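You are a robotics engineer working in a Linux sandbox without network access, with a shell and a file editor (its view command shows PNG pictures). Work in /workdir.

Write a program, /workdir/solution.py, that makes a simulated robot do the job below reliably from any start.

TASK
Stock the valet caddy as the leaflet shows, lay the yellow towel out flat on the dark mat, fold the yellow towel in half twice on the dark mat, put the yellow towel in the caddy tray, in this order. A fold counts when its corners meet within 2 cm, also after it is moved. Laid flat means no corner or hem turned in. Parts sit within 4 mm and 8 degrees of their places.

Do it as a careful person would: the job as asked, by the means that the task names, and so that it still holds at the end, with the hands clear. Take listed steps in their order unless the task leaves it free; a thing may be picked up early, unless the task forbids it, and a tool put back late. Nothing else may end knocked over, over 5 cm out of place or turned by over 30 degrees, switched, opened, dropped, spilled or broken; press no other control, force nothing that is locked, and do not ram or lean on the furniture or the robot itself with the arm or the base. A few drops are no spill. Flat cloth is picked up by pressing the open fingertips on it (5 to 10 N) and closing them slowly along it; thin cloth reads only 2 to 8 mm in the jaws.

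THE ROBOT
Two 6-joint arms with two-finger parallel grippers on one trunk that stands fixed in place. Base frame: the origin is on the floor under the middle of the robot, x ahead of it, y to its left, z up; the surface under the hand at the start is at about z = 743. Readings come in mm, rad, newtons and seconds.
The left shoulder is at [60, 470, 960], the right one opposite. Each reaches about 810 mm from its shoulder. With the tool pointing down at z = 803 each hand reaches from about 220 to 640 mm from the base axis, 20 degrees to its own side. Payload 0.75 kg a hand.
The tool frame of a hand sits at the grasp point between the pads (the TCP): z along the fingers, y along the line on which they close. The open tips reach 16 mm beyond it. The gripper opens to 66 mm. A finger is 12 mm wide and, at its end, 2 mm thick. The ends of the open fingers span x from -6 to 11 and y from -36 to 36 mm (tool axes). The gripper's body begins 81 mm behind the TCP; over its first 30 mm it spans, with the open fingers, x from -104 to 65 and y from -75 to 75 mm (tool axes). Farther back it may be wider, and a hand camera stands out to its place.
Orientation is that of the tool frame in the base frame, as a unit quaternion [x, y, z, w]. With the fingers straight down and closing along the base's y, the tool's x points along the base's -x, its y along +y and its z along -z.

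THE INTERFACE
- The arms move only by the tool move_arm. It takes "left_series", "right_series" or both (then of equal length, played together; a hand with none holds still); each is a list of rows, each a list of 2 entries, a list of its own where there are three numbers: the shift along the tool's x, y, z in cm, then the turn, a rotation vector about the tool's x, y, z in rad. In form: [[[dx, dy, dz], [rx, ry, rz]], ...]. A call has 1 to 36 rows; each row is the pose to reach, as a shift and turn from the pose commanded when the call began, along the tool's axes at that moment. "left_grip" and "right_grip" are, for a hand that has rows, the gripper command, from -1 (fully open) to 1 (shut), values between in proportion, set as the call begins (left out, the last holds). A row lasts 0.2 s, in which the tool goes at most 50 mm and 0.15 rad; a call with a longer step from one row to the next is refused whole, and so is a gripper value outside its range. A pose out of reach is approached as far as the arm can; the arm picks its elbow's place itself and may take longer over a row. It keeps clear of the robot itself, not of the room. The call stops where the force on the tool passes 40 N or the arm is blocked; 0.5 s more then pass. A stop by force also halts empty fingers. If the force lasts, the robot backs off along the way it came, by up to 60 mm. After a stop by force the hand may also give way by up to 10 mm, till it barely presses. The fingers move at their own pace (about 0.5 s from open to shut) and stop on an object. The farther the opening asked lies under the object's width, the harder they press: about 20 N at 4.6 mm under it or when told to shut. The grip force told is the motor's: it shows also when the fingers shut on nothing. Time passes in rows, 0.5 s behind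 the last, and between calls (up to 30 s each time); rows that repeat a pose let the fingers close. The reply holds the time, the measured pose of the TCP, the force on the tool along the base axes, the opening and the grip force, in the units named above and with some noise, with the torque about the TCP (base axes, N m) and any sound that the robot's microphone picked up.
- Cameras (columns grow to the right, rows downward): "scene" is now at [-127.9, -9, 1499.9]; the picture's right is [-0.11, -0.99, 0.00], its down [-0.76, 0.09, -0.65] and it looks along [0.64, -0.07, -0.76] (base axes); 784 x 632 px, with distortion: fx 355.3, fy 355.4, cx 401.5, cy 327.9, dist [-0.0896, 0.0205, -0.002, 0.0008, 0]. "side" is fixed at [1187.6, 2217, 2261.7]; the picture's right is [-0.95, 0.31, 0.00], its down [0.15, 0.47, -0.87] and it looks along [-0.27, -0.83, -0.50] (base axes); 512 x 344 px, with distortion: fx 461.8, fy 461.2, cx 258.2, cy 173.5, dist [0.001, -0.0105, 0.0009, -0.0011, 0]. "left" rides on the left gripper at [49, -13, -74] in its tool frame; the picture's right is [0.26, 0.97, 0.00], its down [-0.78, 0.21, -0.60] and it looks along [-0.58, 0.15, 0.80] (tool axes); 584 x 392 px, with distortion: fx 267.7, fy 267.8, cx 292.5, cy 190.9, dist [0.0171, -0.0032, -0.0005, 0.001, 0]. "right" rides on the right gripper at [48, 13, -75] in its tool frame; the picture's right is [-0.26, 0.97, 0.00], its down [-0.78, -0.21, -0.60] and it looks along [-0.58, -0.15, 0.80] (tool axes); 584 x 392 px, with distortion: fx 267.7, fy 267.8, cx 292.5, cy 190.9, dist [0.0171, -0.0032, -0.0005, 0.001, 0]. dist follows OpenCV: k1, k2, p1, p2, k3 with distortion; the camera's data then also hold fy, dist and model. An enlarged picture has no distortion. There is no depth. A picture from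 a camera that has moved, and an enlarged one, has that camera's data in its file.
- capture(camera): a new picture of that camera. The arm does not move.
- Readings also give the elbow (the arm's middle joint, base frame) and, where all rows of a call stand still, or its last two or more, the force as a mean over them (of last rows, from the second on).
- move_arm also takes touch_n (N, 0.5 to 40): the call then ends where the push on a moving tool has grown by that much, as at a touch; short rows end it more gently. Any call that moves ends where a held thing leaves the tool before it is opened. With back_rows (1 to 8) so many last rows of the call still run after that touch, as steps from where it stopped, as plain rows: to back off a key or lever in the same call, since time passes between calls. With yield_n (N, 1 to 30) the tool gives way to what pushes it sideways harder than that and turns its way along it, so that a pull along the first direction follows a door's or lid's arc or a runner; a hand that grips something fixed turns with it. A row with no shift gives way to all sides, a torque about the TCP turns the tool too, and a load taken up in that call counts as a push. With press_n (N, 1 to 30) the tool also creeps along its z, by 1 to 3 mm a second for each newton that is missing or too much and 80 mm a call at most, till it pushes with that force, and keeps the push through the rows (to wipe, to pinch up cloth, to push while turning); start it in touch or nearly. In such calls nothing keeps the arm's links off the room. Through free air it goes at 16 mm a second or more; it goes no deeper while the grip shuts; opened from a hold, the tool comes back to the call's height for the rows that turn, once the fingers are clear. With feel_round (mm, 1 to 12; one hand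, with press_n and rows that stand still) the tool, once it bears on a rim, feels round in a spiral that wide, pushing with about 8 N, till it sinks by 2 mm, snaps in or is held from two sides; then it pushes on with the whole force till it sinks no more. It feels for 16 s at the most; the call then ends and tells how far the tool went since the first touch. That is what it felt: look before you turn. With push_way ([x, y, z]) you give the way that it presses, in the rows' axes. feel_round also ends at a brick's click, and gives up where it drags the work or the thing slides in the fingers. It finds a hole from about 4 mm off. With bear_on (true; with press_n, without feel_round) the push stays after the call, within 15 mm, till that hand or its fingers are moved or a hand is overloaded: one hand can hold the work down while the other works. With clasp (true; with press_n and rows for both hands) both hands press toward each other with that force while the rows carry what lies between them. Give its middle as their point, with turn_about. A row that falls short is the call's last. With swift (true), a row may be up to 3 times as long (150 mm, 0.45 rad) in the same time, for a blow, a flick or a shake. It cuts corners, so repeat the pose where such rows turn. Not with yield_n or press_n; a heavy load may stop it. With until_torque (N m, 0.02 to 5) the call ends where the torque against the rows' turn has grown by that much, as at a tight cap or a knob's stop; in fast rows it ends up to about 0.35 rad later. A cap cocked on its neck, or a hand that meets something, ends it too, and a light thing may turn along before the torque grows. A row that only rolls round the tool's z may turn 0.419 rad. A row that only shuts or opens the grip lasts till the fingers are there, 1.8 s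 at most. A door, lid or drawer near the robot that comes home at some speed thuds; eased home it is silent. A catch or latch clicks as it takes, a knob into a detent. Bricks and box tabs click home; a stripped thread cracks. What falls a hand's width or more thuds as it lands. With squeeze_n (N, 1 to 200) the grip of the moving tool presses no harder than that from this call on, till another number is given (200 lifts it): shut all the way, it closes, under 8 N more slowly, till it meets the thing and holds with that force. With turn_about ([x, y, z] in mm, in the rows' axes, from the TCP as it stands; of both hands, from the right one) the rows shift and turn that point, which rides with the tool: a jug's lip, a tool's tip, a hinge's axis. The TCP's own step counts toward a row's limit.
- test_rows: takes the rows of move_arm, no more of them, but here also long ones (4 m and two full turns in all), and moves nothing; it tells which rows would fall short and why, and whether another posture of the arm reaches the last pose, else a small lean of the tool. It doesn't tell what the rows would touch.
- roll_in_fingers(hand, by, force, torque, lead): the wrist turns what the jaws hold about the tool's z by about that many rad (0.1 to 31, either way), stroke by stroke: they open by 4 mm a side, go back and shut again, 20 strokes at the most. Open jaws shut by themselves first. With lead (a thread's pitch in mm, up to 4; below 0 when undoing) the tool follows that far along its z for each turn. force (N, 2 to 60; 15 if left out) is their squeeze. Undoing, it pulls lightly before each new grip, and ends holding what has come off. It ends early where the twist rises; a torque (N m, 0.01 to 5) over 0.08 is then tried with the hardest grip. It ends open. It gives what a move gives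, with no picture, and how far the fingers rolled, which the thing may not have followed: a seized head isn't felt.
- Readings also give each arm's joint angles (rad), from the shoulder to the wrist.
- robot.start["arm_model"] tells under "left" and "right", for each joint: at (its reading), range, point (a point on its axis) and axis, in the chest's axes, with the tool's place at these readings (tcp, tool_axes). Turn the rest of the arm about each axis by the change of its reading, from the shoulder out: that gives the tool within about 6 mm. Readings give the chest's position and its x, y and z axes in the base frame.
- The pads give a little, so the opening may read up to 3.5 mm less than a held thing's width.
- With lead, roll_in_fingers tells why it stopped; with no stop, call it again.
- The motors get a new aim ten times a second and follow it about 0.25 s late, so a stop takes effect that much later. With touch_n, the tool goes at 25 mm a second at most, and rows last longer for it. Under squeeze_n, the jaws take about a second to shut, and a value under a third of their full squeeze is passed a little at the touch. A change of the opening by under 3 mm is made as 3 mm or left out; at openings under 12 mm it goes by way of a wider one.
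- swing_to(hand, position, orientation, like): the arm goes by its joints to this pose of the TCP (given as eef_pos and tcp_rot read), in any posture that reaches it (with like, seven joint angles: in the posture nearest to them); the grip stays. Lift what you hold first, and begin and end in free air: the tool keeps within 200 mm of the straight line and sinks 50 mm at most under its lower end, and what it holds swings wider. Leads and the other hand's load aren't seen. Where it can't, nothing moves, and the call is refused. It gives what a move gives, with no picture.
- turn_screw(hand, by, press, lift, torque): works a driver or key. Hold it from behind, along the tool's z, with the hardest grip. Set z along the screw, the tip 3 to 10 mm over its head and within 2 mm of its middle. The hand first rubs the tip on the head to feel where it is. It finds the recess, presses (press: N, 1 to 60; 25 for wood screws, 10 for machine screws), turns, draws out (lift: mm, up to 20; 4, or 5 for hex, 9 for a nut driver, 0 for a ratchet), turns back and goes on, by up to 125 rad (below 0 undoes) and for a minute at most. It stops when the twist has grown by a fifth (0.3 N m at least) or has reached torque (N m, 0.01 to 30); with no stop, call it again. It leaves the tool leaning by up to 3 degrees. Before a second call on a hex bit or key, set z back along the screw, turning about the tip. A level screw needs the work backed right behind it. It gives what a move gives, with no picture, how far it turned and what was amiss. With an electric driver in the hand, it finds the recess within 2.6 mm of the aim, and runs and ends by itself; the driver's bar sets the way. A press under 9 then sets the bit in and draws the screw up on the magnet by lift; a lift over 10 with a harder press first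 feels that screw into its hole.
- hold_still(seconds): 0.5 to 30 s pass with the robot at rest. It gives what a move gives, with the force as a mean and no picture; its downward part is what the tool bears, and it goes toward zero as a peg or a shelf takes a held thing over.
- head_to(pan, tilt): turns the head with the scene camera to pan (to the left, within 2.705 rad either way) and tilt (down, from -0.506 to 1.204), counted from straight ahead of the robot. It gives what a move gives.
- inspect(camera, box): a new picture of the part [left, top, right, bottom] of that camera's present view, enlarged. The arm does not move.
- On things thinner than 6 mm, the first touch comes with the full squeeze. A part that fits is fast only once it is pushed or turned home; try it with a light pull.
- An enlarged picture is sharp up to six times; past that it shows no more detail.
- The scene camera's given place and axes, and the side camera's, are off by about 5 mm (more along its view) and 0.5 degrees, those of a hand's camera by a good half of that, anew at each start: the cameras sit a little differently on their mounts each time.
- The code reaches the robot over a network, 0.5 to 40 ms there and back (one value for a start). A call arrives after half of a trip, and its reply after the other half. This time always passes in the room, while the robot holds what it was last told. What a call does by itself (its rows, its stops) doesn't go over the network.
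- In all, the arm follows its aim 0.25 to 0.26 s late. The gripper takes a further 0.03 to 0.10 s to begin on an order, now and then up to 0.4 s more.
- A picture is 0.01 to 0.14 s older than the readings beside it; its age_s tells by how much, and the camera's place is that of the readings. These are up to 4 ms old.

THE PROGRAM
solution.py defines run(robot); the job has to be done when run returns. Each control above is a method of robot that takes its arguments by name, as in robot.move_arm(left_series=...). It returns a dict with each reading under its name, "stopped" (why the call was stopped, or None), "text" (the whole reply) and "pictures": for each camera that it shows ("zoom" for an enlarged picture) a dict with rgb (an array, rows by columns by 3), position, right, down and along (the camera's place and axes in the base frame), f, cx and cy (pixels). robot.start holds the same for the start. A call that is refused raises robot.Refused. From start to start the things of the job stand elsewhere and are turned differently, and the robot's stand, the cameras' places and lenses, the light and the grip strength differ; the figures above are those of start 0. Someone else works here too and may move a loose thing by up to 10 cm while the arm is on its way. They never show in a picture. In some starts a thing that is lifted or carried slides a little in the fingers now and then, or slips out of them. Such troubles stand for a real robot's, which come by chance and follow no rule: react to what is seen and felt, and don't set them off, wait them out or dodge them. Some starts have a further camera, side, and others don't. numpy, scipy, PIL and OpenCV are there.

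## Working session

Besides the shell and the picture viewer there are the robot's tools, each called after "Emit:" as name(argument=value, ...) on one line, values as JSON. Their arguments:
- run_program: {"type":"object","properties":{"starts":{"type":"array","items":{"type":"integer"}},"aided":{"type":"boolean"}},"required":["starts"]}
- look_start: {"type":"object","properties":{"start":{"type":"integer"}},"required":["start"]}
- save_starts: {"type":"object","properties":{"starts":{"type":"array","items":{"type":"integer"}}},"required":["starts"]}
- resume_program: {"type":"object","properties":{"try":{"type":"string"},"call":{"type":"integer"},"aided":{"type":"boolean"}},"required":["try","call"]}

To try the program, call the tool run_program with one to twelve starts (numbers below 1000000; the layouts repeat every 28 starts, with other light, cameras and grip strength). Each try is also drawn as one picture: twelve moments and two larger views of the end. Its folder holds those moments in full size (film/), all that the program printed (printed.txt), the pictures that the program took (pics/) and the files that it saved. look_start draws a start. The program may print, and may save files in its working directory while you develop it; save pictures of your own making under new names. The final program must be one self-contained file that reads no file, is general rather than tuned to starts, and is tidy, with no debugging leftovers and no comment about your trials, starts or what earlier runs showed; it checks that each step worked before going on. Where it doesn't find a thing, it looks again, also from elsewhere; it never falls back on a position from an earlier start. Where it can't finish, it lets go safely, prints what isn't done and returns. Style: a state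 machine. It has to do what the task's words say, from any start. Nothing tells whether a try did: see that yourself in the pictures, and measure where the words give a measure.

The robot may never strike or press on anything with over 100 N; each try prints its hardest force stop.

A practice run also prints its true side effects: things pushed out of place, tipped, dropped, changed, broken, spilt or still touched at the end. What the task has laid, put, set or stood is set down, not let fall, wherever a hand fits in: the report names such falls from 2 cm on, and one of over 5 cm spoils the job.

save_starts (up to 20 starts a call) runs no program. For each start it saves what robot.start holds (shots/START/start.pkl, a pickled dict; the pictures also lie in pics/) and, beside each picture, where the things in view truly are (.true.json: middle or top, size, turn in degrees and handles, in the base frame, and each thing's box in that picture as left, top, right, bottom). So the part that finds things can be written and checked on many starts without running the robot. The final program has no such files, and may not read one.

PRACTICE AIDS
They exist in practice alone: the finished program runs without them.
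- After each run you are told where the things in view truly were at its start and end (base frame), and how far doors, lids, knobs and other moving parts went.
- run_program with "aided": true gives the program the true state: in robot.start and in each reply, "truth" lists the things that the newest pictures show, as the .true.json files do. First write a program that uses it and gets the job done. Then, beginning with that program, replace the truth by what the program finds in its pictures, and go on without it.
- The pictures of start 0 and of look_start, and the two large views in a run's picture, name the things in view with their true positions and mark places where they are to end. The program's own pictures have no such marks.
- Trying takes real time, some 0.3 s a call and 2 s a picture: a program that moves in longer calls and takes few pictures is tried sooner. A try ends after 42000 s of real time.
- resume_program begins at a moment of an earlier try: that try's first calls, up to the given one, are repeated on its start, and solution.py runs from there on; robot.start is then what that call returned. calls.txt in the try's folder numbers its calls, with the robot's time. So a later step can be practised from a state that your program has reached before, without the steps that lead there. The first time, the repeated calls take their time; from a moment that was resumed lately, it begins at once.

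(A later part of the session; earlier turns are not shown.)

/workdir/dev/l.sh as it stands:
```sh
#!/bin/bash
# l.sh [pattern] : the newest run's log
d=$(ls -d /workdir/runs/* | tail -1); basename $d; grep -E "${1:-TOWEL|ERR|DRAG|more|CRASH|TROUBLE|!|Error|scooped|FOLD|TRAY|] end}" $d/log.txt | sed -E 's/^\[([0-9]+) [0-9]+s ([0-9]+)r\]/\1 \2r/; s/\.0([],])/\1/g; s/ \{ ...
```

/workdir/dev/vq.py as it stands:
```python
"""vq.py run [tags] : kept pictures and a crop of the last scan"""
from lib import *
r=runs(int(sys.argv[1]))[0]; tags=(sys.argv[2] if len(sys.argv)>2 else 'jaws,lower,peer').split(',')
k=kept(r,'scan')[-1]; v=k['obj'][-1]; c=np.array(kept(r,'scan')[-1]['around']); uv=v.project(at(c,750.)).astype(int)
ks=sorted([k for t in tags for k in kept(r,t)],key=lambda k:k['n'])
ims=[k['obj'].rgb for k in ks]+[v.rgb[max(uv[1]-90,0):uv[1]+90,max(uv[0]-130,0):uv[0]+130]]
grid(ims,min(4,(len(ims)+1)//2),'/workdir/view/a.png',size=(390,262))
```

```bash
cd /workdir; dev/l.sh 'TOWEL|ERR|CRASH|TRAY|FOLD|] end|Trouble|VARI|pressed|scooped'; cd dev; python3 vq.py 68 jaws,p
```

```text
068_start25
845 9r TOWEL begin [[476,17,744],[469,23,762],[488,28,754],[480,18,745]] open 0.27 top 762.00
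845 9r VARIANT stow [[0.23,[1,-0],[-1,0]],[0.54,[1,-0],[1,-0]]]
851 22r   pressed [334.1,-36.5,749.7] [-4.2,-4.2,11.7]
852 24r   pressed [334.1,-36.5,749.7] [-2.1,-3.1,9.1]
855 38r   scooped [357.5,-37] [4.69,-0.08] 3.10
856 39r TOWEL held3 [[476,17,744],[474,23,761],[491,30,752],[482,18,745]] open 0.24 top 782.00
856 39r FOLD held [18,21,6,20,19,17] 3.10
858 59r TOWEL hang4 [[403,19,892],[453,32,928],[432,35,892],[422,32,898]] open 0.10 top 1057.00
858 59r FOLD hung [63,33,24,42,43,12] 3.10
865 113r TOWEL in [[583,-395,745],[577,-377,768],[602,-375,745],[593,-389,749]] open 0.24 top 786.00
865 113r FOLD in [30,28,12,34,28,17]
875 132r TOWEL tray [[583,-395,745],[582,-377,765],[606,-374,745],[593,-389,748]] open 0.26 top 778.00
875 132r TRAY [11.3,-5.1] [27,31,12,31,24,20]
879 139r end
```

View /workdir/view/a.png

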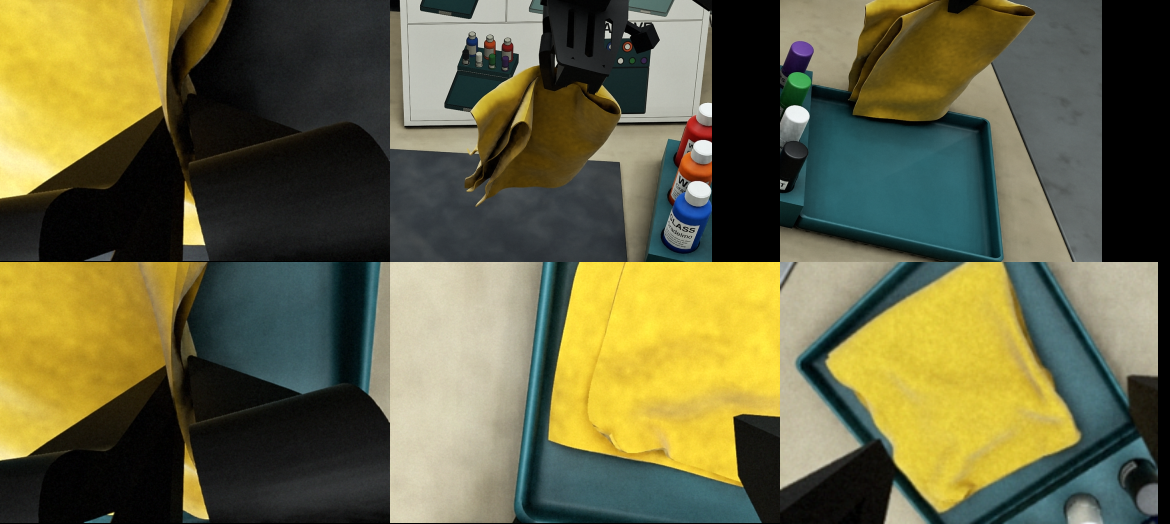

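```bash
cd /workdir; wc -l src/*.py; cat src/90_towel_job.py
```

```text
    32 src/00_head.py
   179 src/10_geometry.py
   333 src/20_arm.py
   140 src/30_calibration.py
   293 src/40_kit.py
   238 src/50_handling.py
   244 src/60_towel.py
   220 src/70_cloth.py
   226 src/80_stock.py
   422 src/90_towel_job.py
  2327 total
EASY_REACH = np.array([428.0, 0.0])         # both hands reach the near and far hem of a towel that lies here
OPENING_SPOT = np.array([428.0, 55.0])      # and here also its right hem
FOLDED_X = 462.0                            # the far edge of the folded towel
FOLDING = [(197, 175), (168, 133), (150, 112)]    # the fingertips' way: short of the other hem, and height
UNFURLING = {1: -4.0, 2: 8.0}               # so far a hem of so many layers creeps on when it is let go


@dataclass
class Hold:
    """How a hand is to take a hem."""
    corner: int
    yaw: float
    tilt: float = 0.0
    inset: float = 20.0     # from the corner along the hem


class Job(Stocking):
    """The further states, which spread, fold and stow the towel."""

    def __init__(self, robot):
        super().__init__(robot)
        self.towel = None       # its outline as last seen
        self.left_at = None     # where it was last put down
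        self.shunned = None     # a point at which it has no corner to be taken
        self.last_way = STILL   # the way in which it was last drawn out flat
        self.turns = {}         # for each hand that holds a corner, the yaw at which to lay it
        self.stack = None       # the corner of the folded towel at which its own four corners lie
        self.spreads = 0        # how often it has been spread since it was opened out

    @property
    def own_arm(self):
        """The arm on whose side the mat lies."""
        return self.rig.left if self.mat.origin[1] > 15 else self.rig.right

    def free_near(self, spot, size=SIDE):
        """The point nearest to a spot at which a hand fits between a square of cloth and the stocked caddy."""
        return np.array([spot[0], max([spot[1]] + [foot[1] + size / 2 + 118 for _, foot in self.standing()])])

    def on_mat_near(self, spot, size=SIDE):
        """The like, for a square that is to lie wholly on the mat."""
        play = MAT_HALF - size / 2 - [9, 22]
        return np.clip(self.free_near(spot, size), self.mat.origin - play, self.mat.origin + play)

    @property
    def mat_is_far(self):
        """Whether one hand does not get down to the far hem of a towel on the mat."""
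        return length(self.on_mat_near(EASY_REACH) - EASY_REACH) > 55

    def on_mat(self, outline):
        return bool(np.all(np.abs(self.mat.local(outline.border)) < MAT_HALF + FRINGE))

    def seek_towel(self):
        spots = [self.left_at] * (self.left_at is not None) + list(self.mat.world([[100, 370], [0, 0], [0, -400]]))
        for spot in spots:
            self.towel = scan(self.rig, self.rig.arms, spot, 430 if self.towel else 330)
            if len(self.towel.border):
                self.left_at = self.towel.middle
                return self.towel
        raise Trouble("the towel is not to be seen")

    def find_towel(self):
        """Looks at the towel and decides what it needs next."""
        for arm in self.rig.arms:
            arm.obstacles = self.standing()
        outline = self.seek_towel()
        towel('scan')  # dev
        if (outline.is_flat() and self.on_mat(outline) and abs(outline.box()[0].yaw) < 0.3
                and outline.quad()[:, 0].min() > DECK_X + 76):
            return State.FOLD_ONCE
        return State.SPREAD if self.spreads < 4 and self.best_hem() else State.DRAW_OUT

    def corner_pinch(self, arm, corner, inward, along, turn, laid_yaw):
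        """The place at which to pinch near a corner, so that the hand has about the laid yaw
        once it has made a turn."""
        middle = beside_corner(corner, inward, along)
        return pinch_place(arm, middle, inward, self.level_at(middle) + 1.5, laid_yaw - turn)

    def draw_out(self):
        """Hangs the towel from its best corner and draws it out along the bench."""
        rig, (left, right) = self.rig, self.rig.arms
        inner, scale = (self.towel.middle, 40) if self.shunned is None else (self.shunned, 8)
        for corner in sorted(self.towel.corners(), key=lambda corner: corner.flaw - length(corner.point - inner) / scale):
            along, inward = sorted(corner.ways, key=lambda way: way @ across(corner.inward))
            turn = wrap(-math.pi / 4 - bearing(inward))
            place = self.corner_pinch(left, corner.point, inward, along, turn, -0.7 * math.pi)
            if place:
                break
        else:
            return self.fetch()
        trace('corner', corner.point, corner.flaw, corner.parts, corner.runs, place.yaw, turn)  # dev
        rig.rest(right)
        self.shunned = place.tip[:2]
        if not pinch(rig, left, place):
            raise Trouble("the fingers did not catch the towel")
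        drop = math.sqrt(2) * SIDE - 40
        start = np.array([max(self.mat.origin[0] - 120, 325), max(self.mat.origin[1] - 170, -160)])
        yaw = min(place.yaw + turn + 2 * math.pi * np.arange(-1, 2), key=lambda yaw: abs(yaw + 0.7))
        self.left_at, self.shunned, self.spreads = np.array([start[0], 180.0]), None, 0
        lead(rig, {left: [at(place.tip[:2] + 50 * corner.inward, MAT_Z + drop + 25)]}, speed=160)
        lead(rig, {left: [at(start, MAT_Z + drop + 25)]}, {left: yaw}, pause=4)
        lead(rig, {left: [[start[0], y, MAT_Z + z] for y, z in ((start[1] + 100, drop - 40), (290, 50), (350, 25))]})
        towel('kite')  # dev
        return State.DOUBLE

    def fetch(self):
        """Brings a towel that the left hand does not reach to the middle."""
        arm, middle = self.rig.right, self.towel.middle
        self.rig.rest(self.rig.left)
        places = [pinch_place(arm, middle, across(heading(yaw)), CLOTH_Z + 8, yaw)
                  for yaw in arm.azimuth(middle) + np.arange(-2.4, 2.5, 0.4)]
        if not pinch(self.rig, arm, max(filter(None, places), default=None,
                                        key=lambda place: clearance(place, PINCH_OPENING, self.standing()))):
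            raise Trouble("the fingers did not catch the towel")
        self.lay_down([arm])
        return State.FIND_TOWEL

    def double(self):
        """Takes the towel's trailing corner with the other hand and lays the towel down
        doubled, so that a corner next to the first one stands out on top."""
        rig, (left, right) = self.rig, self.rig.arms
        held = left.place.tip[:2]
        outline = glance(rig, right, held - 1.15 * SIDE * LEFTWARD)
        tip = outline.border[length(outline.border - held).argmax()]
        near = outline.border[length(outline.border - tip) < 80]
        inward = unit(unit(near - tip).sum(0))
        trace('tip', tip, length(tip - held), inward, [(c.point, c.flaw, c.runs) for c in outline.corners()[:1]])  # dev
        if length(tip - held) < 1.05 * SIDE:
            raise Trouble("the towel is not held by a corner")
        for middle, way in ((tip + 56 * inward - 13 * across(inward), inward), (tip + 35 * inward, across(inward))):
            if pinch(rig, right, pinch_place(right, middle, way, self.level_at(middle) + 1.5, 0.3)):
                break
        else:
            raise Trouble("the fingers did not catch the towel")
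        drop, width = 0.72 * SIDE, span(rig) - 2
        end = np.array([DECK_X + drop + 125, max(self.mat.origin[1] + 55, -90)])
        track = laying(end, AHEAD, drop, 70.0, 24.0)
        lifted = at(between_hands(rig) - 50 * LEFTWARD, track[0, 2])
        self.left_at = end - 80 * AHEAD
        lead(rig, abreast(rig, [lifted, track[0] + [45, 10, 0]], width),
             {right: right.place.yaw + wrap(math.pi / 2 - bearing(inward))})
        width = stretch(rig, 365.0)
        lead(rig, abreast(rig, track[:1], width), pause=3)
        towel('hang1')  # dev
        lead(rig, abreast(rig, track[1:], width), speed=110)
        unpinch(rig, {right: -LEFTWARD})
        towel('triangle')  # dev
        return State.TAKE_SECOND

    def take_second(self):
        """Takes the corner next to the one that the left hand holds."""
        rig, (left, right) = self.rig, self.rig.arms
        held = left.place.tip[:2]
        outline = glance(rig, right, held - [0.65 * SIDE, 0.65 * SIDE])
        corners = [corner for corner in outline.corners() if 0.72 < length(corner.point - held) / SIDE < 1.06]
        trace('second', [(c.point, c.flaw, c.runs, length(c.point - held)) for c in corners[:2]])  # dev
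        if not corners or corners[0].flaw > 8:
            raise Trouble("no second corner of the towel stands out")
        corner = corners[0]
        along, inward = sorted(corner.ways, key=lambda way: -way @ (held - corner.point))
        turn = -bearing(inward)
        place, laid_yaw = self.corner_pinch(right, corner.point, inward, along, turn, math.pi / 2), left.place.yaw + math.pi / 4
        if length(corner.point - held) < 270:
            lead(rig, {left: [left.place.tip + 10 * UP]}, tilts={left: 0.5}, speed=10)
        if not pinch(rig, right, place):
            raise Trouble("the fingers did not catch the towel")
        self.turns = {left: laid_yaw, right: place.yaw + turn}
        return State.OPEN_OUT

    def lay_out(self, middle, way):
        """Draws the towel, which hangs from two pinches, out flat along a way."""
        rig = self.rig
        track = laying(middle + (SIDE / 2 - 88) * way, way, SIDE - 60, 35.0, 38.0)
        track[:, 0] = track[:, 0].clip(DECK_X + 35, 655)
        self.left_at, self.shunned, self.last_way = middle, None, way
        width = stretch(rig, SIDE - HEM_INSET)
        lead(rig, abreast(rig, track[:1], width), pause=4)
        lead(rig, abreast(rig, track[1:], width), speed=110)
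        towel('laid2'); trace('span', span(rig), width, 'middle', middle)  # dev
        unpinch(rig, {arm: way + 0.2 * arm.side * LEFTWARD for arm in rig.arms}, 55 * way)

    def open_out(self):
        """Lifts the towel by the two corners and lays it out."""
        rig, middle, top = self.rig, self.free_near(OPENING_SPOT), MAT_Z + SIDE - 25
        width, way = min(span(rig), SIDE - 2 * HEM_INSET - 20), unit((rig.left.place.tip - rig.right.place.tip)[:2])
        lead(rig, abreast(rig, [at(between_hands(rig) + 60 * AHEAD, top)], width, way))
        lead(rig, abreast(rig, [at(middle, top)], width), self.turns)
        self.lay_out(middle, -AHEAD)
        return State.FIND_TOWEL

    def best_hem(self):
        """For the best hem that both hands reach, their places at it, the way from it inward and
        the way in which to lay it out; None if no hem will do."""
        options = []
        for flaw, corners, inward in self.towel.hems():
            way = AHEAD if inward[0] < -0.7 else -AHEAD
            arms, turn = self.rig.arms[::-int(way[0])], wrap(bearing(-way) - bearing(inward))
            trace('hem', flaw, inward)  # dev
            if flaw > 9 or self.shunned is not None and length(np.mean(corners, 0) - self.shunned) < 80:
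                continue
            places = {arm: self.corner_pinch(arm, corner, inward, unit(other - corner), turn, -arm.side * math.pi / 2)
                      for arm, corner, other in zip(arms, corners, corners[::-1])}
            if all(places.values()):
                flaw += 1.5 * (inward @ self.last_way < -0.7) + 4 * (way[0] > 0 and self.mat_is_far)
                options.append((flaw, (places, inward, way)))
        return min(options, key=lambda option: option[0])[1] if options else None

    def spread(self):
        """Lifts the towel by its best hem and lays it out anew."""
        rig, (places, inward, way) = self.rig, self.best_hem()
        self.spreads += 1
        trace('VARIANT spread', np.round(inward))  # dev
        for arm in rig.arms:
            rig.rest(arm)
        for arm, place in places.items():
            if not pinch(rig, arm, place):
                raise Trouble("the fingers did not catch the towel")
        middle = self.free_near(OPENING_SPOT) if way[0] > 0 and self.mat_is_far else self.on_mat_near(EASY_REACH)
        hoist(rig, inward, at([EASY_REACH[0], middle[1]], MAT_Z + SIDE - 25), wrap(bearing(-way) - bearing(inward)))
        self.lay_out(middle, way)
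        return State.FIND_TOWEL

    def hem_places(self, holds, layers):
        """For each hand its corner and the place at which to scoop the hem up; and the way inward."""
        corners, inward = self.towel.hem(*(hold.corner for hold in holds.values()))
        places = {}
        for (arm, hold), corner, other in zip(holds.items(), corners, corners[::-1]):
            held = corner + (FRINGE + HEM_GRASP) * inward + hold.inset * unit(other - corner)
            places[arm] = scoop_place(arm, held, inward, self.level_at(held), layers, hold.yaw, hold.tilt)
        return dict(zip(holds, corners)), places, inward

    def take_hem(self, holds, layers):
        """Scoops a hem up near its corners. Returns the way from it into the towel, and how far
        each hand holds it from its corner, along that way and to the left of it."""
        rig, offsets = self.rig, {}
        corners, places, inward = self.hem_places(holds, layers)
        for arm in rig.arms:
            rig.rest(arm)
        for arm, place in places.items():
            offsets[arm] = Frame(corners[arm], bearing(inward)).local(scoop(rig, arm, place, inward))
            if not has_cloth(arm):
                raise Trouble("the fingers did not catch the towel's hem")
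        return inward, offsets

    def smooth_corner(self, arm, number, level):
        """Strokes a corner of the towel's outline flat."""
        corners = self.towel.quad()
        outward = unit(sum(unit(corners[number] - corners[number - step]) for step in (1, 3)))
        self.rig.rest(self.rig.other(arm))
        smooth(self.rig, arm, corners[number], outward, level)
        with suppress(Trouble): view = peer(self.rig, arm, corners[number], outward, 0.3); refresh_truth(); keep('peer', view, p=corners[number], outward=outward)  # dev

    def fold(self, holds, layers, slide):
        """Lifts a hem and draws it back till the other one has slid so far; then lays it on that one."""
        rig, tilts = self.rig, {arm: hold.tilt for arm, hold in holds.items()}
        way, offsets = self.take_hem(holds, layers)
        other_hem = Frame(between_hands(rig) + (SIDE - HEM_GRASP - slide) * way, bearing(way))
        tracks = {arm: [at(other_hem.world([-back, 0]) + 0.99 * (arm.place.tip[:2] - between_hands(rig)), MAT_Z + height)
                        for back, height in [(SIDE - HEM_GRASP - slide - 10, 70)] + FOLDING] for arm in holds}
        self.left_at = other_hem.world([-SIDE / 4, 0])
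        towel('held'); trace('ERR held', *offsets.values(), slide, [arm.width for arm in holds])  # dev
        lead(rig, {arm: track[:2] for arm, track in tracks.items()}, tilts=tilts, speed=90, pause=2)
        towel('pulled'); snap('p', at(self.left_at, 790.), (120, 190, 50))  # dev
        lead(rig, {arm: track[2:] for arm, track in tracks.items()}, tilts=tilts, speed=90, pause=3)
        corners = {arm: self.lower_corner(arm, other_hem, offsets[arm][1]) for arm in holds if tilts[arm] == 0}
        yaw = other_hem.yaw + np.mean([corner.yaw - other_hem.yaw for corner in corners.values()])
        spots = {arm: Frame(corner.origin, yaw).world(offsets[arm] * [-1, 1] - [UNFURLING[layers], 0])
                 for arm, corner in corners.items()}
        way, width, goals = heading(yaw), 0.99 * span(rig), {}
        for arm in holds:
            other, outward = rig.other(arm), -np.sign(offsets[arm][1]) * across(way)
            if arm not in spots:
                spots[arm] = spots[other] + width * outward + (offsets[other] - offsets[arm])[0] * way
            spot = spots[arm] + (width - length(spots[arm] - spots[other])) / 2 * outward
            goals[arm] = at(spot, MAT_Z + 7 + 2 * layers * LAYER + 8 * math.sin(tilts[arm]))
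        lead(rig, {arm: [goal + at(-90 * way, 65.0), goal + at(-48 * way, 28.0), goal + 4 * UP] for arm, goal in goals.items()},
             {arm: arm.place.yaw + yaw - other_hem.yaw for arm in holds}, tilts, speed=70, pause=2)
        for _ in range(2):
            rig.go({arm: arm.place.with_tip(goal) for arm, goal in goals.items()}, speed=30, pause=2)
        towel('placed'); trace('ERR tips', *[arm.place.tip - goal for arm, goal in goals.items()], *[arm.place.lean for arm in goals], [arm.width for arm in goals]); [jaws(rig, arm) for arm in goals]  # dev
        let_lie(rig, {arm: way for arm in holds})
        rig.go({arm: arm.within_reach(arm.place.at_height(HOVER_Z).shifted([-20, 60 * arm.side, 0])) for arm in holds})
        rig.rest(max(tilts, key=tilts.get))
        self.seek_towel()
        trace('FOLD rough', fold_dist(towel('rough')))  # dev

    def lower_corner(self, arm, hem, inset):
        """The corner of the lying hem that a hand sees ahead of it, and the heading square to that hem."""
        way, guess = heading(hem.yaw), hem.world([0, hem.local(arm.place.tip)[1] - inset])
        view = self.rig.look(arm)
        outline = Outline([view], guess, 200)
        corner = outline.corner_near(guess, [-way, np.sign(inset) * across(way)])
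        keep('lower', view, guess=guess, side=arm.side)  # dev
        if corner is None:
            raise Trouble("the towel's other hem is not to be seen")
        ahead, aside = Frame(corner, hem.yaw).local(outline.edge_points()).T
        edge = (np.abs(aside) > 12) & (np.abs(aside) < 125) & (np.abs(ahead) < 6 + 0.25 * np.abs(aside))
        turn = -np.polyfit(aside[edge], ahead[edge], 1)[0] if edge.sum() > 60 else 0.0
        trace('ERR lower', arm.name, guess, corner, turn, edge.sum())  # dev
        return Frame(corner, hem.yaw + turn)

    def fold_once(self):
        """Lays the near hem on the far one."""
        left, right = self.rig.arms
        slide = self.towel.quad()[[FAR_LEFT, FAR_RIGHT], 0].mean() - FOLDED_X
        self.fold({left: Hold(NEAR_LEFT, math.pi / 2), right: Hold(NEAR_RIGHT, -math.pi / 2)}, 1, slide)
        sides, self.shunned, self.spreads = np.tile([HALF, WHOLE], 2), self.left_at - SIDE / 4 * AHEAD, 0
        if not self.towel.measures(sides, 30, 30, 40):
            raise Trouble("the first fold is not even")
        self.smooth_corner(left, FAR_LEFT, MAT_Z + 2 * LAYER)
        self.smooth_corner(right, FAR_RIGHT, MAT_Z + 2 * LAYER)
        self.seek_towel().measures(sides, 25, 25, 25)
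        trace('FOLD1', fold_dist(towel('fold1')))  # dev
        if np.sort(fold_dist(towel('fold1')))[1] > 28: raise Trouble('truly bad')  # dev
        return State.FOLD_AGAIN

    def sideways_folds(self):
        """The holds and slides with which both hands can lay one end of the folded towel on the
        other, each with the strain that it puts on their reach."""
        for (near, far), numbers in itertools.product(itertools.permutations(self.rig.arms),
                                                      ((NEAR_LEFT, FAR_LEFT), (NEAR_RIGHT, FAR_RIGHT))):
            holds = {near: Hold(numbers[0], 0.0, tilt=0.55, inset=18.0), far: Hold(numbers[1], 0.0)}
            corners, places, way = self.hem_places(holds, 2)
            if not all(places.values()) or hands_apart(*places.values()) < 12:
                continue
            for slide in range(20, 221, 20):
                spine = np.array(list(corners.values())) + (SIDE / 2 - 5 - slide) * way
                if np.all(np.abs(self.mat.local(spine)) < MAT_HALF + [15, 0]):
                    with suppress(Trouble):
                        ends = [place.shifted(at((SIDE - 2 * HEM_GRASP - slide + 10) * way, 10.0)) for place in places.values()]
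                        yield slide / 1000 + sum(length(arm.within_reach(end).lean - end.lean) + abs(heading(end.yaw) @ way) / 2
                                                 for arm, end in zip(places, ends)), holds, slide

    def fold_again(self):
        """Lays one end of the folded towel on the other."""
        strain, holds, slide = min(self.sideways_folds(), key=lambda option: option[0], default=(math.inf, None, None))
        trace('VARIANT fold2', strain, [(arm.name, hold.corner) for arm, hold in (holds or {}).items()], slide)  # dev
        if strain > 0.9:
            raise Trouble("the towel's ends are out of reach")
        self.fold(holds, 2, slide)
        self.stack = FAR_RIGHT if FAR_LEFT in [hold.corner for hold in holds.values()] else FAR_LEFT
        self.shunned = self.left_at - SIDE / 4 * AHEAD
        if not self.towel.measures(HALF, 35, 35, 40):
            raise Trouble("the second fold is not even")
        trace('FOLD2', fold_dist(towel('fold2')))  # dev
        if fold_dist(towel('fold2')).max() > 40: raise Trouble('truly bad')  # dev
        return State.STOW

    def stowings(self):
        """The ways to take the folded towel by one of its open edges and lay it squarely into the tray,
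        each with the strain that it puts on the right hand's reach."""
        arm = self.rig.right
        packet = Frame(self.towel.quad().mean(0), self.towel.box()[0].yaw)
        for numbers in self.edges:
            corners, inward = self.towel.hem(*numbers)
            held = np.mean(corners, 0) + (FRINGE + STACK_GRASP) * inward
            place = scoop_place(arm, held, inward, MAT_Z, 4, arm.azimuth(held), grasp=STACK_GRASP)
            for quarters in range(-6, 7) if place else ():
                laid = Frame(self.caddy.world(TRAY_MIDDLE), self.caddy.yaw + quarters * math.pi / 2)
                end, turn = laid.world(packet.local(held)), laid.yaw - packet.yaw
                way = -heading(bearing(inward) + turn)
                last = Place(at(end, TRAY_Z + TIP + 14), place.yaw + turn)
                if (arm.reaches(last, last.shifted(at(25 * way, 30.0))) and abs(last.yaw - arm.azimuth(end)) < 2.4
                        and clearance(last.shifted(at(20 * way, 20.0)), SCOOP_OPENING, arm.obstacles) > 5):
                    strain = length(place.lean) + 2 * abs(heading(place.yaw) @ inward) + 0.1 * abs(turn)
                    yield strain, place, inward, last, way

    def stow(self):
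        """Takes the folded towel by all its layers and lays it into the tray."""
        rig, arm = self.rig, self.rig.right
        rig.rest(rig.left)
        self.locate_caddy()
        options = sorted(self.stowings(), key=lambda option: option[0])
        trace('VARIANT stow', [(o[0], np.round(o[2]), np.round(o[4])) for o in options])  # dev
        if not options:
            raise Trouble("the folded towel or the tray is out of reach")
        _, place, inward, last, way = options[0]
        held = scoop(rig, arm, place, inward, STACK_GRASP)
        trace('FOLD held', fold_dist(towel('held3')), arm.width)  # dev
        drop = SIDE / 2 - STACK_GRASP
        track = laying(last.point[:2], way, drop, 25.0, 16.0)
        high = HOLE_Z + BOTTLE.height + drop + 45
        self.left_at, self.shunned = self.caddy.world(TRAY_MIDDLE), track[0, :2]
        lead(rig, {arm: [at(held + 20 * inward, MAT_Z + 0.5 * drop), at(held + 0.6 * drop * inward, MAT_Z + drop),
                         at(held + 0.6 * drop * inward, high)]}, speed=90)
        trace('FOLD hung', fold_dist(towel('hang4')), arm.width); snap('p', arm.place.tip - 60 * UP, (90, 110, 80))  # dev
        lead(rig, {arm: [at(track[0], high)]}, {arm: last.yaw}, speed=100)
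        lead(rig, {arm: track[:1]}, pause=3)
        snap('p', at(self.caddy.world(TRAY_MIDDLE), 810.0), (100, 100, 80))  # dev
        lead(rig, {arm: track[1:]}, speed=70)
        trace('FOLD in', fold_dist(towel('in'))); jaws(rig, arm)  # dev
        let_lie(rig, {arm: way})
        return State.CHECK_TRAY

    def check_tray(self):
        rig = self.rig
        self.towel = scan(rig, [rig.right], self.left_at, 330)
        c = towel('tray'); trace('TRAY', self.caddy.local(self.towel.middle) - TRAY_MIDDLE, fold_dist(c)); closeup(rig, rig.right, c.mean(0), 'p')  # dev
        if not self.towel.measures(HALF, 45, 35, 50):
            raise Trouble("the towel does not lie folded in the tray")
        rig.rest(rig.right)
        return State.DONE

    def lay_down(self, holders):
        """Puts down the towel, however it hangs from the hands, where both reach it."""
        rig, drop = self.rig, SIDE if len(holders) == 2 else 1.3 * SIDE
        for arm in set(rig.arms) - set(holders):
            rig.rest(arm)
        width = min(span(rig), SIDE - 2 * HEM_INSET) * (len(holders) - 1)
        track = np.array([at(EASY_REACH + [x, 0], MAT_Z + z) for x, z in ((170, drop + 30), (150, 0.8 * drop), (-110, 15))])
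        self.left_at, self.shunned = EASY_REACH, track[-1, :2]
        lead(rig, {arm: [at(arm.place.tip, track[0, 2]), *abreast(rig, track, width)[arm]] for arm in holders})
        let_lie(rig, {arm: -AHEAD for arm in holders})

    def let_go(self):
        """Puts down whatever the hands hold."""
        super().let_go()
        holders = [arm for arm in self.rig.arms if has_cloth(arm)]
        if any(arm.place.tip[2] > MAT_Z + 45 for arm in holders):
            self.lay_down(holders)
        elif holders:
            self.shunned = holders[0].place.tip[:2]
            let_lie(self.rig, {arm: STILL for arm in holders})
```

```bash
cd /workdir; cat src/70_cloth.py
```

```text
# ---------------------------------------------------------------- handling the towel

PINCH_OPENING = 44.0
SCOOP_OPENING = 38.0
FLAP = 16.0             # the cloth that a pinch leaves beyond its outer fingertip
HEM_GRASP = 26.0        # so much of a hem is between the fingers that have scooped it up
HEM_INSET = 26.0        # and so far from its corner
STACK_GRASP, STACK_INSET = 36.0, 66.0       # the like for the four hems of the folded towel
LAYER = 1.9             # the cloth's thickness
DIPS = {1: 0.033, 2: 0.08, 4: 0.21}         # a hand's lean with one fingertip on so many layers
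PRESS = 6.0             # newtons
STILL = np.zeros(2)
AHEAD, LEFTWARD = np.eye(2)


def pinch_place(arm, middle, way, level, yaw, tilt=0.0, stroke=STILL, dip=0.0):
    """The place, with a yaw near the one given, at which the fingertips close along about a way
    on a point, and from which they can make a stroke. The hand leans along its heading by the
    tilt, or more, and along the way by the dip. None if out of reach."""
    azimuth = arm.azimuth(middle)
    yaws = azimuth + wrap(bearing(way) + np.array([0.5, -0.5]) * math.pi - azimuth)
    leans = sorted(np.arange(tilt or -0.35, 0.76, 0.05), key=abs)
    for square in sorted(yaws, key=lambda other: abs(other - yaw)):
        outward = np.sign(math.cos(square - azimuth))
        for askew, lean in itertools.product((0.0, 0.15, -0.15, 0.3, -0.3, 0.45, -0.45, 0.6, -0.6), leans):
            ahead = heading(square + askew)
            place = Place(np.zeros(3), square + askew, outward * lean * ahead + dip * (way @ across(ahead)) * across(ahead))
            place = standing_on(place, at(middle, level))
            ends = [place, place.shifted(at(stroke, 0.0))]
            if (all(clearance(end, PINCH_OPENING, arm.obstacles) > 7 for end in ends)
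                    and arm.reaches(*ends, place.shifted(at(6 * heading(azimuth), 25.0)))):
                return place
    return None


def standing_on(place, point):
    """A place shifted so that the fingertips stand on a point with their lower corners."""
    return place.with_tip(point + 8 * abs(place.axes[2, 0]) * UP)


def beside_corner(point, inward, along_hem):
    """The middle of a pinch near a corner, which has both fingertips on the cloth."""
    return point + (FLAP + PINCH_OPENING / 2) * inward + HEM_INSET * along_hem


def land(rig, arm):
    """Presses the fingertips down until they sink no more."""
    for _ in range(4):
        before = arm.place.tip[2]
        rig.press({arm: STILL}, PRESS, rows=6)
        trace('  pressed', arm.place.tip, arm.force)  # dev
        if arm.force[2] > 5 and (arm.place.tip[2] > before - 0.7 or arm.place.tip[2] < CLOTH_Z + 1):
            return


def press_down(rig, arm, place, opening):
    """Brings the fingertips down on a place until they press there."""
    if place is None:
        raise Trouble(f"the {arm.name} hand does not reach the towel")
    rig.travel(arm, arm.within_reach(place.shifted(55 * UP)), height=HOVER_Z, opening=opening, pause=1)
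    rig.go({arm: place.shifted(32 * UP)}, speed=60, pause=2)
    for height in (20, 10, 3):
        if arm.place.tip[2] > place.tip[2] + height + 3:
            rig.move({arm: arm.place.with_tip(place.tip + height * UP)}, speed=40, pause=2)
        trace('  down', arm.place.tip - place.tip, (arm.place.lean - place.lean) * 1000)  # dev
    land(rig, arm)


def close_on(rig, arm, sweep=STILL):
    """Closes the pressing fingertips along the cloth and eases off."""
    rig.press({arm: sweep}, PRESS, rows=7, opening=0.0, squeeze_n=16)
    trace('  pinched', arm.place.tip, arm.width)  # dev
    rig.go({arm: arm.place.shifted(10 * UP)}, speed=50)
    jaws(rig, arm)  # dev


def has_cloth(arm):
    return 0.9 < arm.width < 24


def pinch(rig, arm, place, opening=PINCH_OPENING):
    """Pinches up the top layer of cloth; tells whether it was caught."""
    press_down(rig, arm, place, opening)
    close_on(rig, arm)
    return has_cloth(arm)


def scoop_place(arm, held, inward, level, layers, yaw, tilt=0.0, grasp=HEM_GRASP):
    """The place at which one fingertip stands on some layers of cloth and the other beside them."""
    middle = held - (grasp + SCOOP_OPENING - HEM_GRASP) / 2 * inward
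    return pinch_place(arm, middle, inward, level + layers * LAYER / 2, yaw, tilt, held - middle,
                       dip=DIPS[layers])


def scoop(rig, arm, place, inward, grasp=HEM_GRASP):
    """Holds the cloth down with one fingertip while the other sweeps its edge up against it;
    returns the point that was held down."""
    press_down(rig, arm, place, grasp + SCOOP_OPENING - HEM_GRASP)
    closing = arm.place.axes[:2, 1]
    sweep = arm.width / 2 * closing * np.sign(closing @ inward)
    held = arm.place.tip[:2] + sweep
    close_on(rig, arm, 1.2 * sweep)
    trace('  scooped', held, arm.place.tip[:2] - held, arm.width)  # dev
    return held


def lift_off(rig, arms):
    rig.go({arm: arm.within_reach(arm.place.shifted(50 * UP)) for arm in arms}, speed=70)


def smooth(rig, arm, corner, outward, level):
    """Strokes a corner flat: one fingertip holds the cloth down while the other slides out over it."""
    stroke = FULL_OPENING / 2 * outward
    place = pinch_place(arm, corner - FULL_OPENING * outward, outward, level, arm.azimuth(corner), stroke=stroke, dip=0.04)
    press_down(rig, arm, place, 0.0)
    for opening in np.linspace(0, FULL_OPENING, 6)[1:]:
        rig.press({arm: stroke / 5}, PRESS, rows=3, opening=opening)
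        trace('  smooth', arm.place.tip - at(corner, 0.0), arm.width, arm.force)  # dev
    lift_off(rig, [arm])


def lead(rig, tracks, yaws=None, tilts=None, speed=130.0, pause=1):
    """Takes the fingertips that hold the towel through points, turning the hands evenly to
    their last yaws and tilts, and leaning them further only where their reach asks it."""
    tracks = {arm: np.vstack([arm.place.tip, points]) for arm, points in tracks.items()}
    legs = np.max([length(np.diff(points, axis=0)) for points in tracks.values()], 0) + 1e-3
    marks = np.r_[0, np.cumsum(legs)]
    stops = np.concatenate([np.linspace(a, b, math.ceil((b - a) / (0.2 * speed)) + 1)[1:]
                            for a, b in zip(marks, marks[1:])])
    paths = {arm: [] for arm in tracks}
    for arm, points in tracks.items():
        start, tilt = arm.place, (tilts or {}).get(arm, 0.0)
        turn, extra = (yaws or {}).get(arm, start.yaw) - start.yaw, start.lean - tilt * heading(start.yaw)
        for share in stops / marks[-1]:
            tip = np.array([np.interp(share * marks[-1], marks, column) for column in points.T])
            yaw = start.yaw + share * turn
            place = Place(tip, yaw, tilt * heading(yaw) + (1 - share) * extra).with_tip(tip)
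            paths[arm].append(arm.within_reach(place).with_tip(tip))
    rig.go(paths, speed=1.5 * speed, pause=pause)
    if any(arm.width < 0.5 for arm in tracks):
        raise Trouble("the towel slipped out of the fingers")


def unpinch(rig, outwards, drag=STILL):
    """Lands the pinches, which hang low over the bench, backward so that their flaps trail
    outward; then opens the pressing fingers, which draws the pinched loops flat again, and
    drags the slack out of the cloth behind them."""
    paths = {}
    for arm, way in outwards.items():
        here = arm.place
        spot = here.tip[:2] - 0.65 * (here.tip[2] - CLOTH_Z) * way
        place = pinch_place(arm, spot, across(heading(here.yaw)), CLOTH_Z + 6, here.yaw, stroke=45 * way + drag)
        paths[arm] = place if place and abs(place.yaw - here.yaw) < 1 else here.with_tip(at(spot, CLOTH_Z + 6))
    rig.go(paths, speed=50, pause=1)
    for arm in outwards:
        land(rig, arm)
    for opening, slide in ((0.0, 18), (16.0, 9), (32.0, 9), (PINCH_OPENING + 6, 9)):
        rig.press({arm: slide * way for arm, way in outwards.items()}, PRESS, rows=4, opening=opening)
        trace('  unpinch', *[arm.place.tip for arm in outwards])  # dev
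    if drag.any():
        towel('undragged')  # dev
        rig.press({arm: drag for arm in outwards}, PRESS, rows=7)
        trace('  dragged', *[arm.place.tip for arm in outwards])  # dev
    lift_off(rig, outwards)


def let_lie(rig, outwards):
    """Opens the hands and draws each up and outward off the towel."""
    rig.stay(list(outwards), 3, opening=SCOOP_OPENING)
    rig.go({arm: arm.within_reach(arm.place.shifted(at(20 * way, 45.0))) for arm, way in outwards.items()}, speed=60)


def span(rig):
    return float(length(rig.left.place.tip - rig.right.place.tip))


def between_hands(rig):
    return (rig.left.place.tip[:2] + rig.right.place.tip[:2]) / 2


def abreast(rig, middles, width, way=LEFTWARD):
    """Tracks for both hands, a width apart about the middles, the left one along the way."""
    return {arm: np.asarray(middles) + arm.side * width / 2 * at(way, 0.0) for arm in rig.arms}


def hoist(rig, inward, goal, turn, tilts=None):
    """Lifts a hem that both hands hold till the towel hangs free, and turns it on the way to a point."""
    width, way = span(rig) - 1, bearing(rig.left.place.tip - rig.right.place.tip)
    lifted = at(between_hands(rig) + 50 * inward, goal[2])
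    lead(rig, abreast(rig, [lifted], width, heading(way)), tilts=tilts, speed=110)
    shares = np.linspace(0, 1, 7)[1:]
    ways = heading(way + shares * wrap(math.pi / 2 - way))
    lead(rig, abreast(rig, lifted + shares[:, None] * (goal - lifted), width, ways),
         {arm: arm.place.yaw + turn for arm in rig.arms}, tilts, speed=100, pause=3)


def stretch(rig, most):
    """Draws the right hand away from the left till the towel between them is just taut."""
    left, right = rig.arms
    way, pulls = unit(right.place.tip - left.place.tip), []
    while span(rig) < most:
        rig.go({right: right.within_reach(right.place.shifted(8 * way))}, speed=40, pause=1)
        pulls.append((left.force - right.force) @ way / 2)
        trace('  stretch', span(rig), pulls[-1])  # dev
        if pulls[-1] > min(pulls) + 3.0:
            break
    return span(rig) - 6


def laying(end, way, drop, slide, last_height):
    """The track along a way on which cloth that hangs by the drop below the fingertips is drawn
    out flat, while its low edge trails by the slide."""
    curve = [(0.0, 0.0, 1.0), (0.0, 0.35, 1.0), (0.2, 0.7, 0.85), (0.5, 0.85, 0.68), (0.8, 0.9, 0.41),
             (0.94, 0.95, 0.21), (1.0, 1.0, 0.0)]
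    track = np.array([at(end - ((1 - a) * drop + (1 - b) * slide) * way, MAT_Z + max(c * drop, last_height))
                      for a, b, c in curve])
    track[0, 2] += 35
    return track
```

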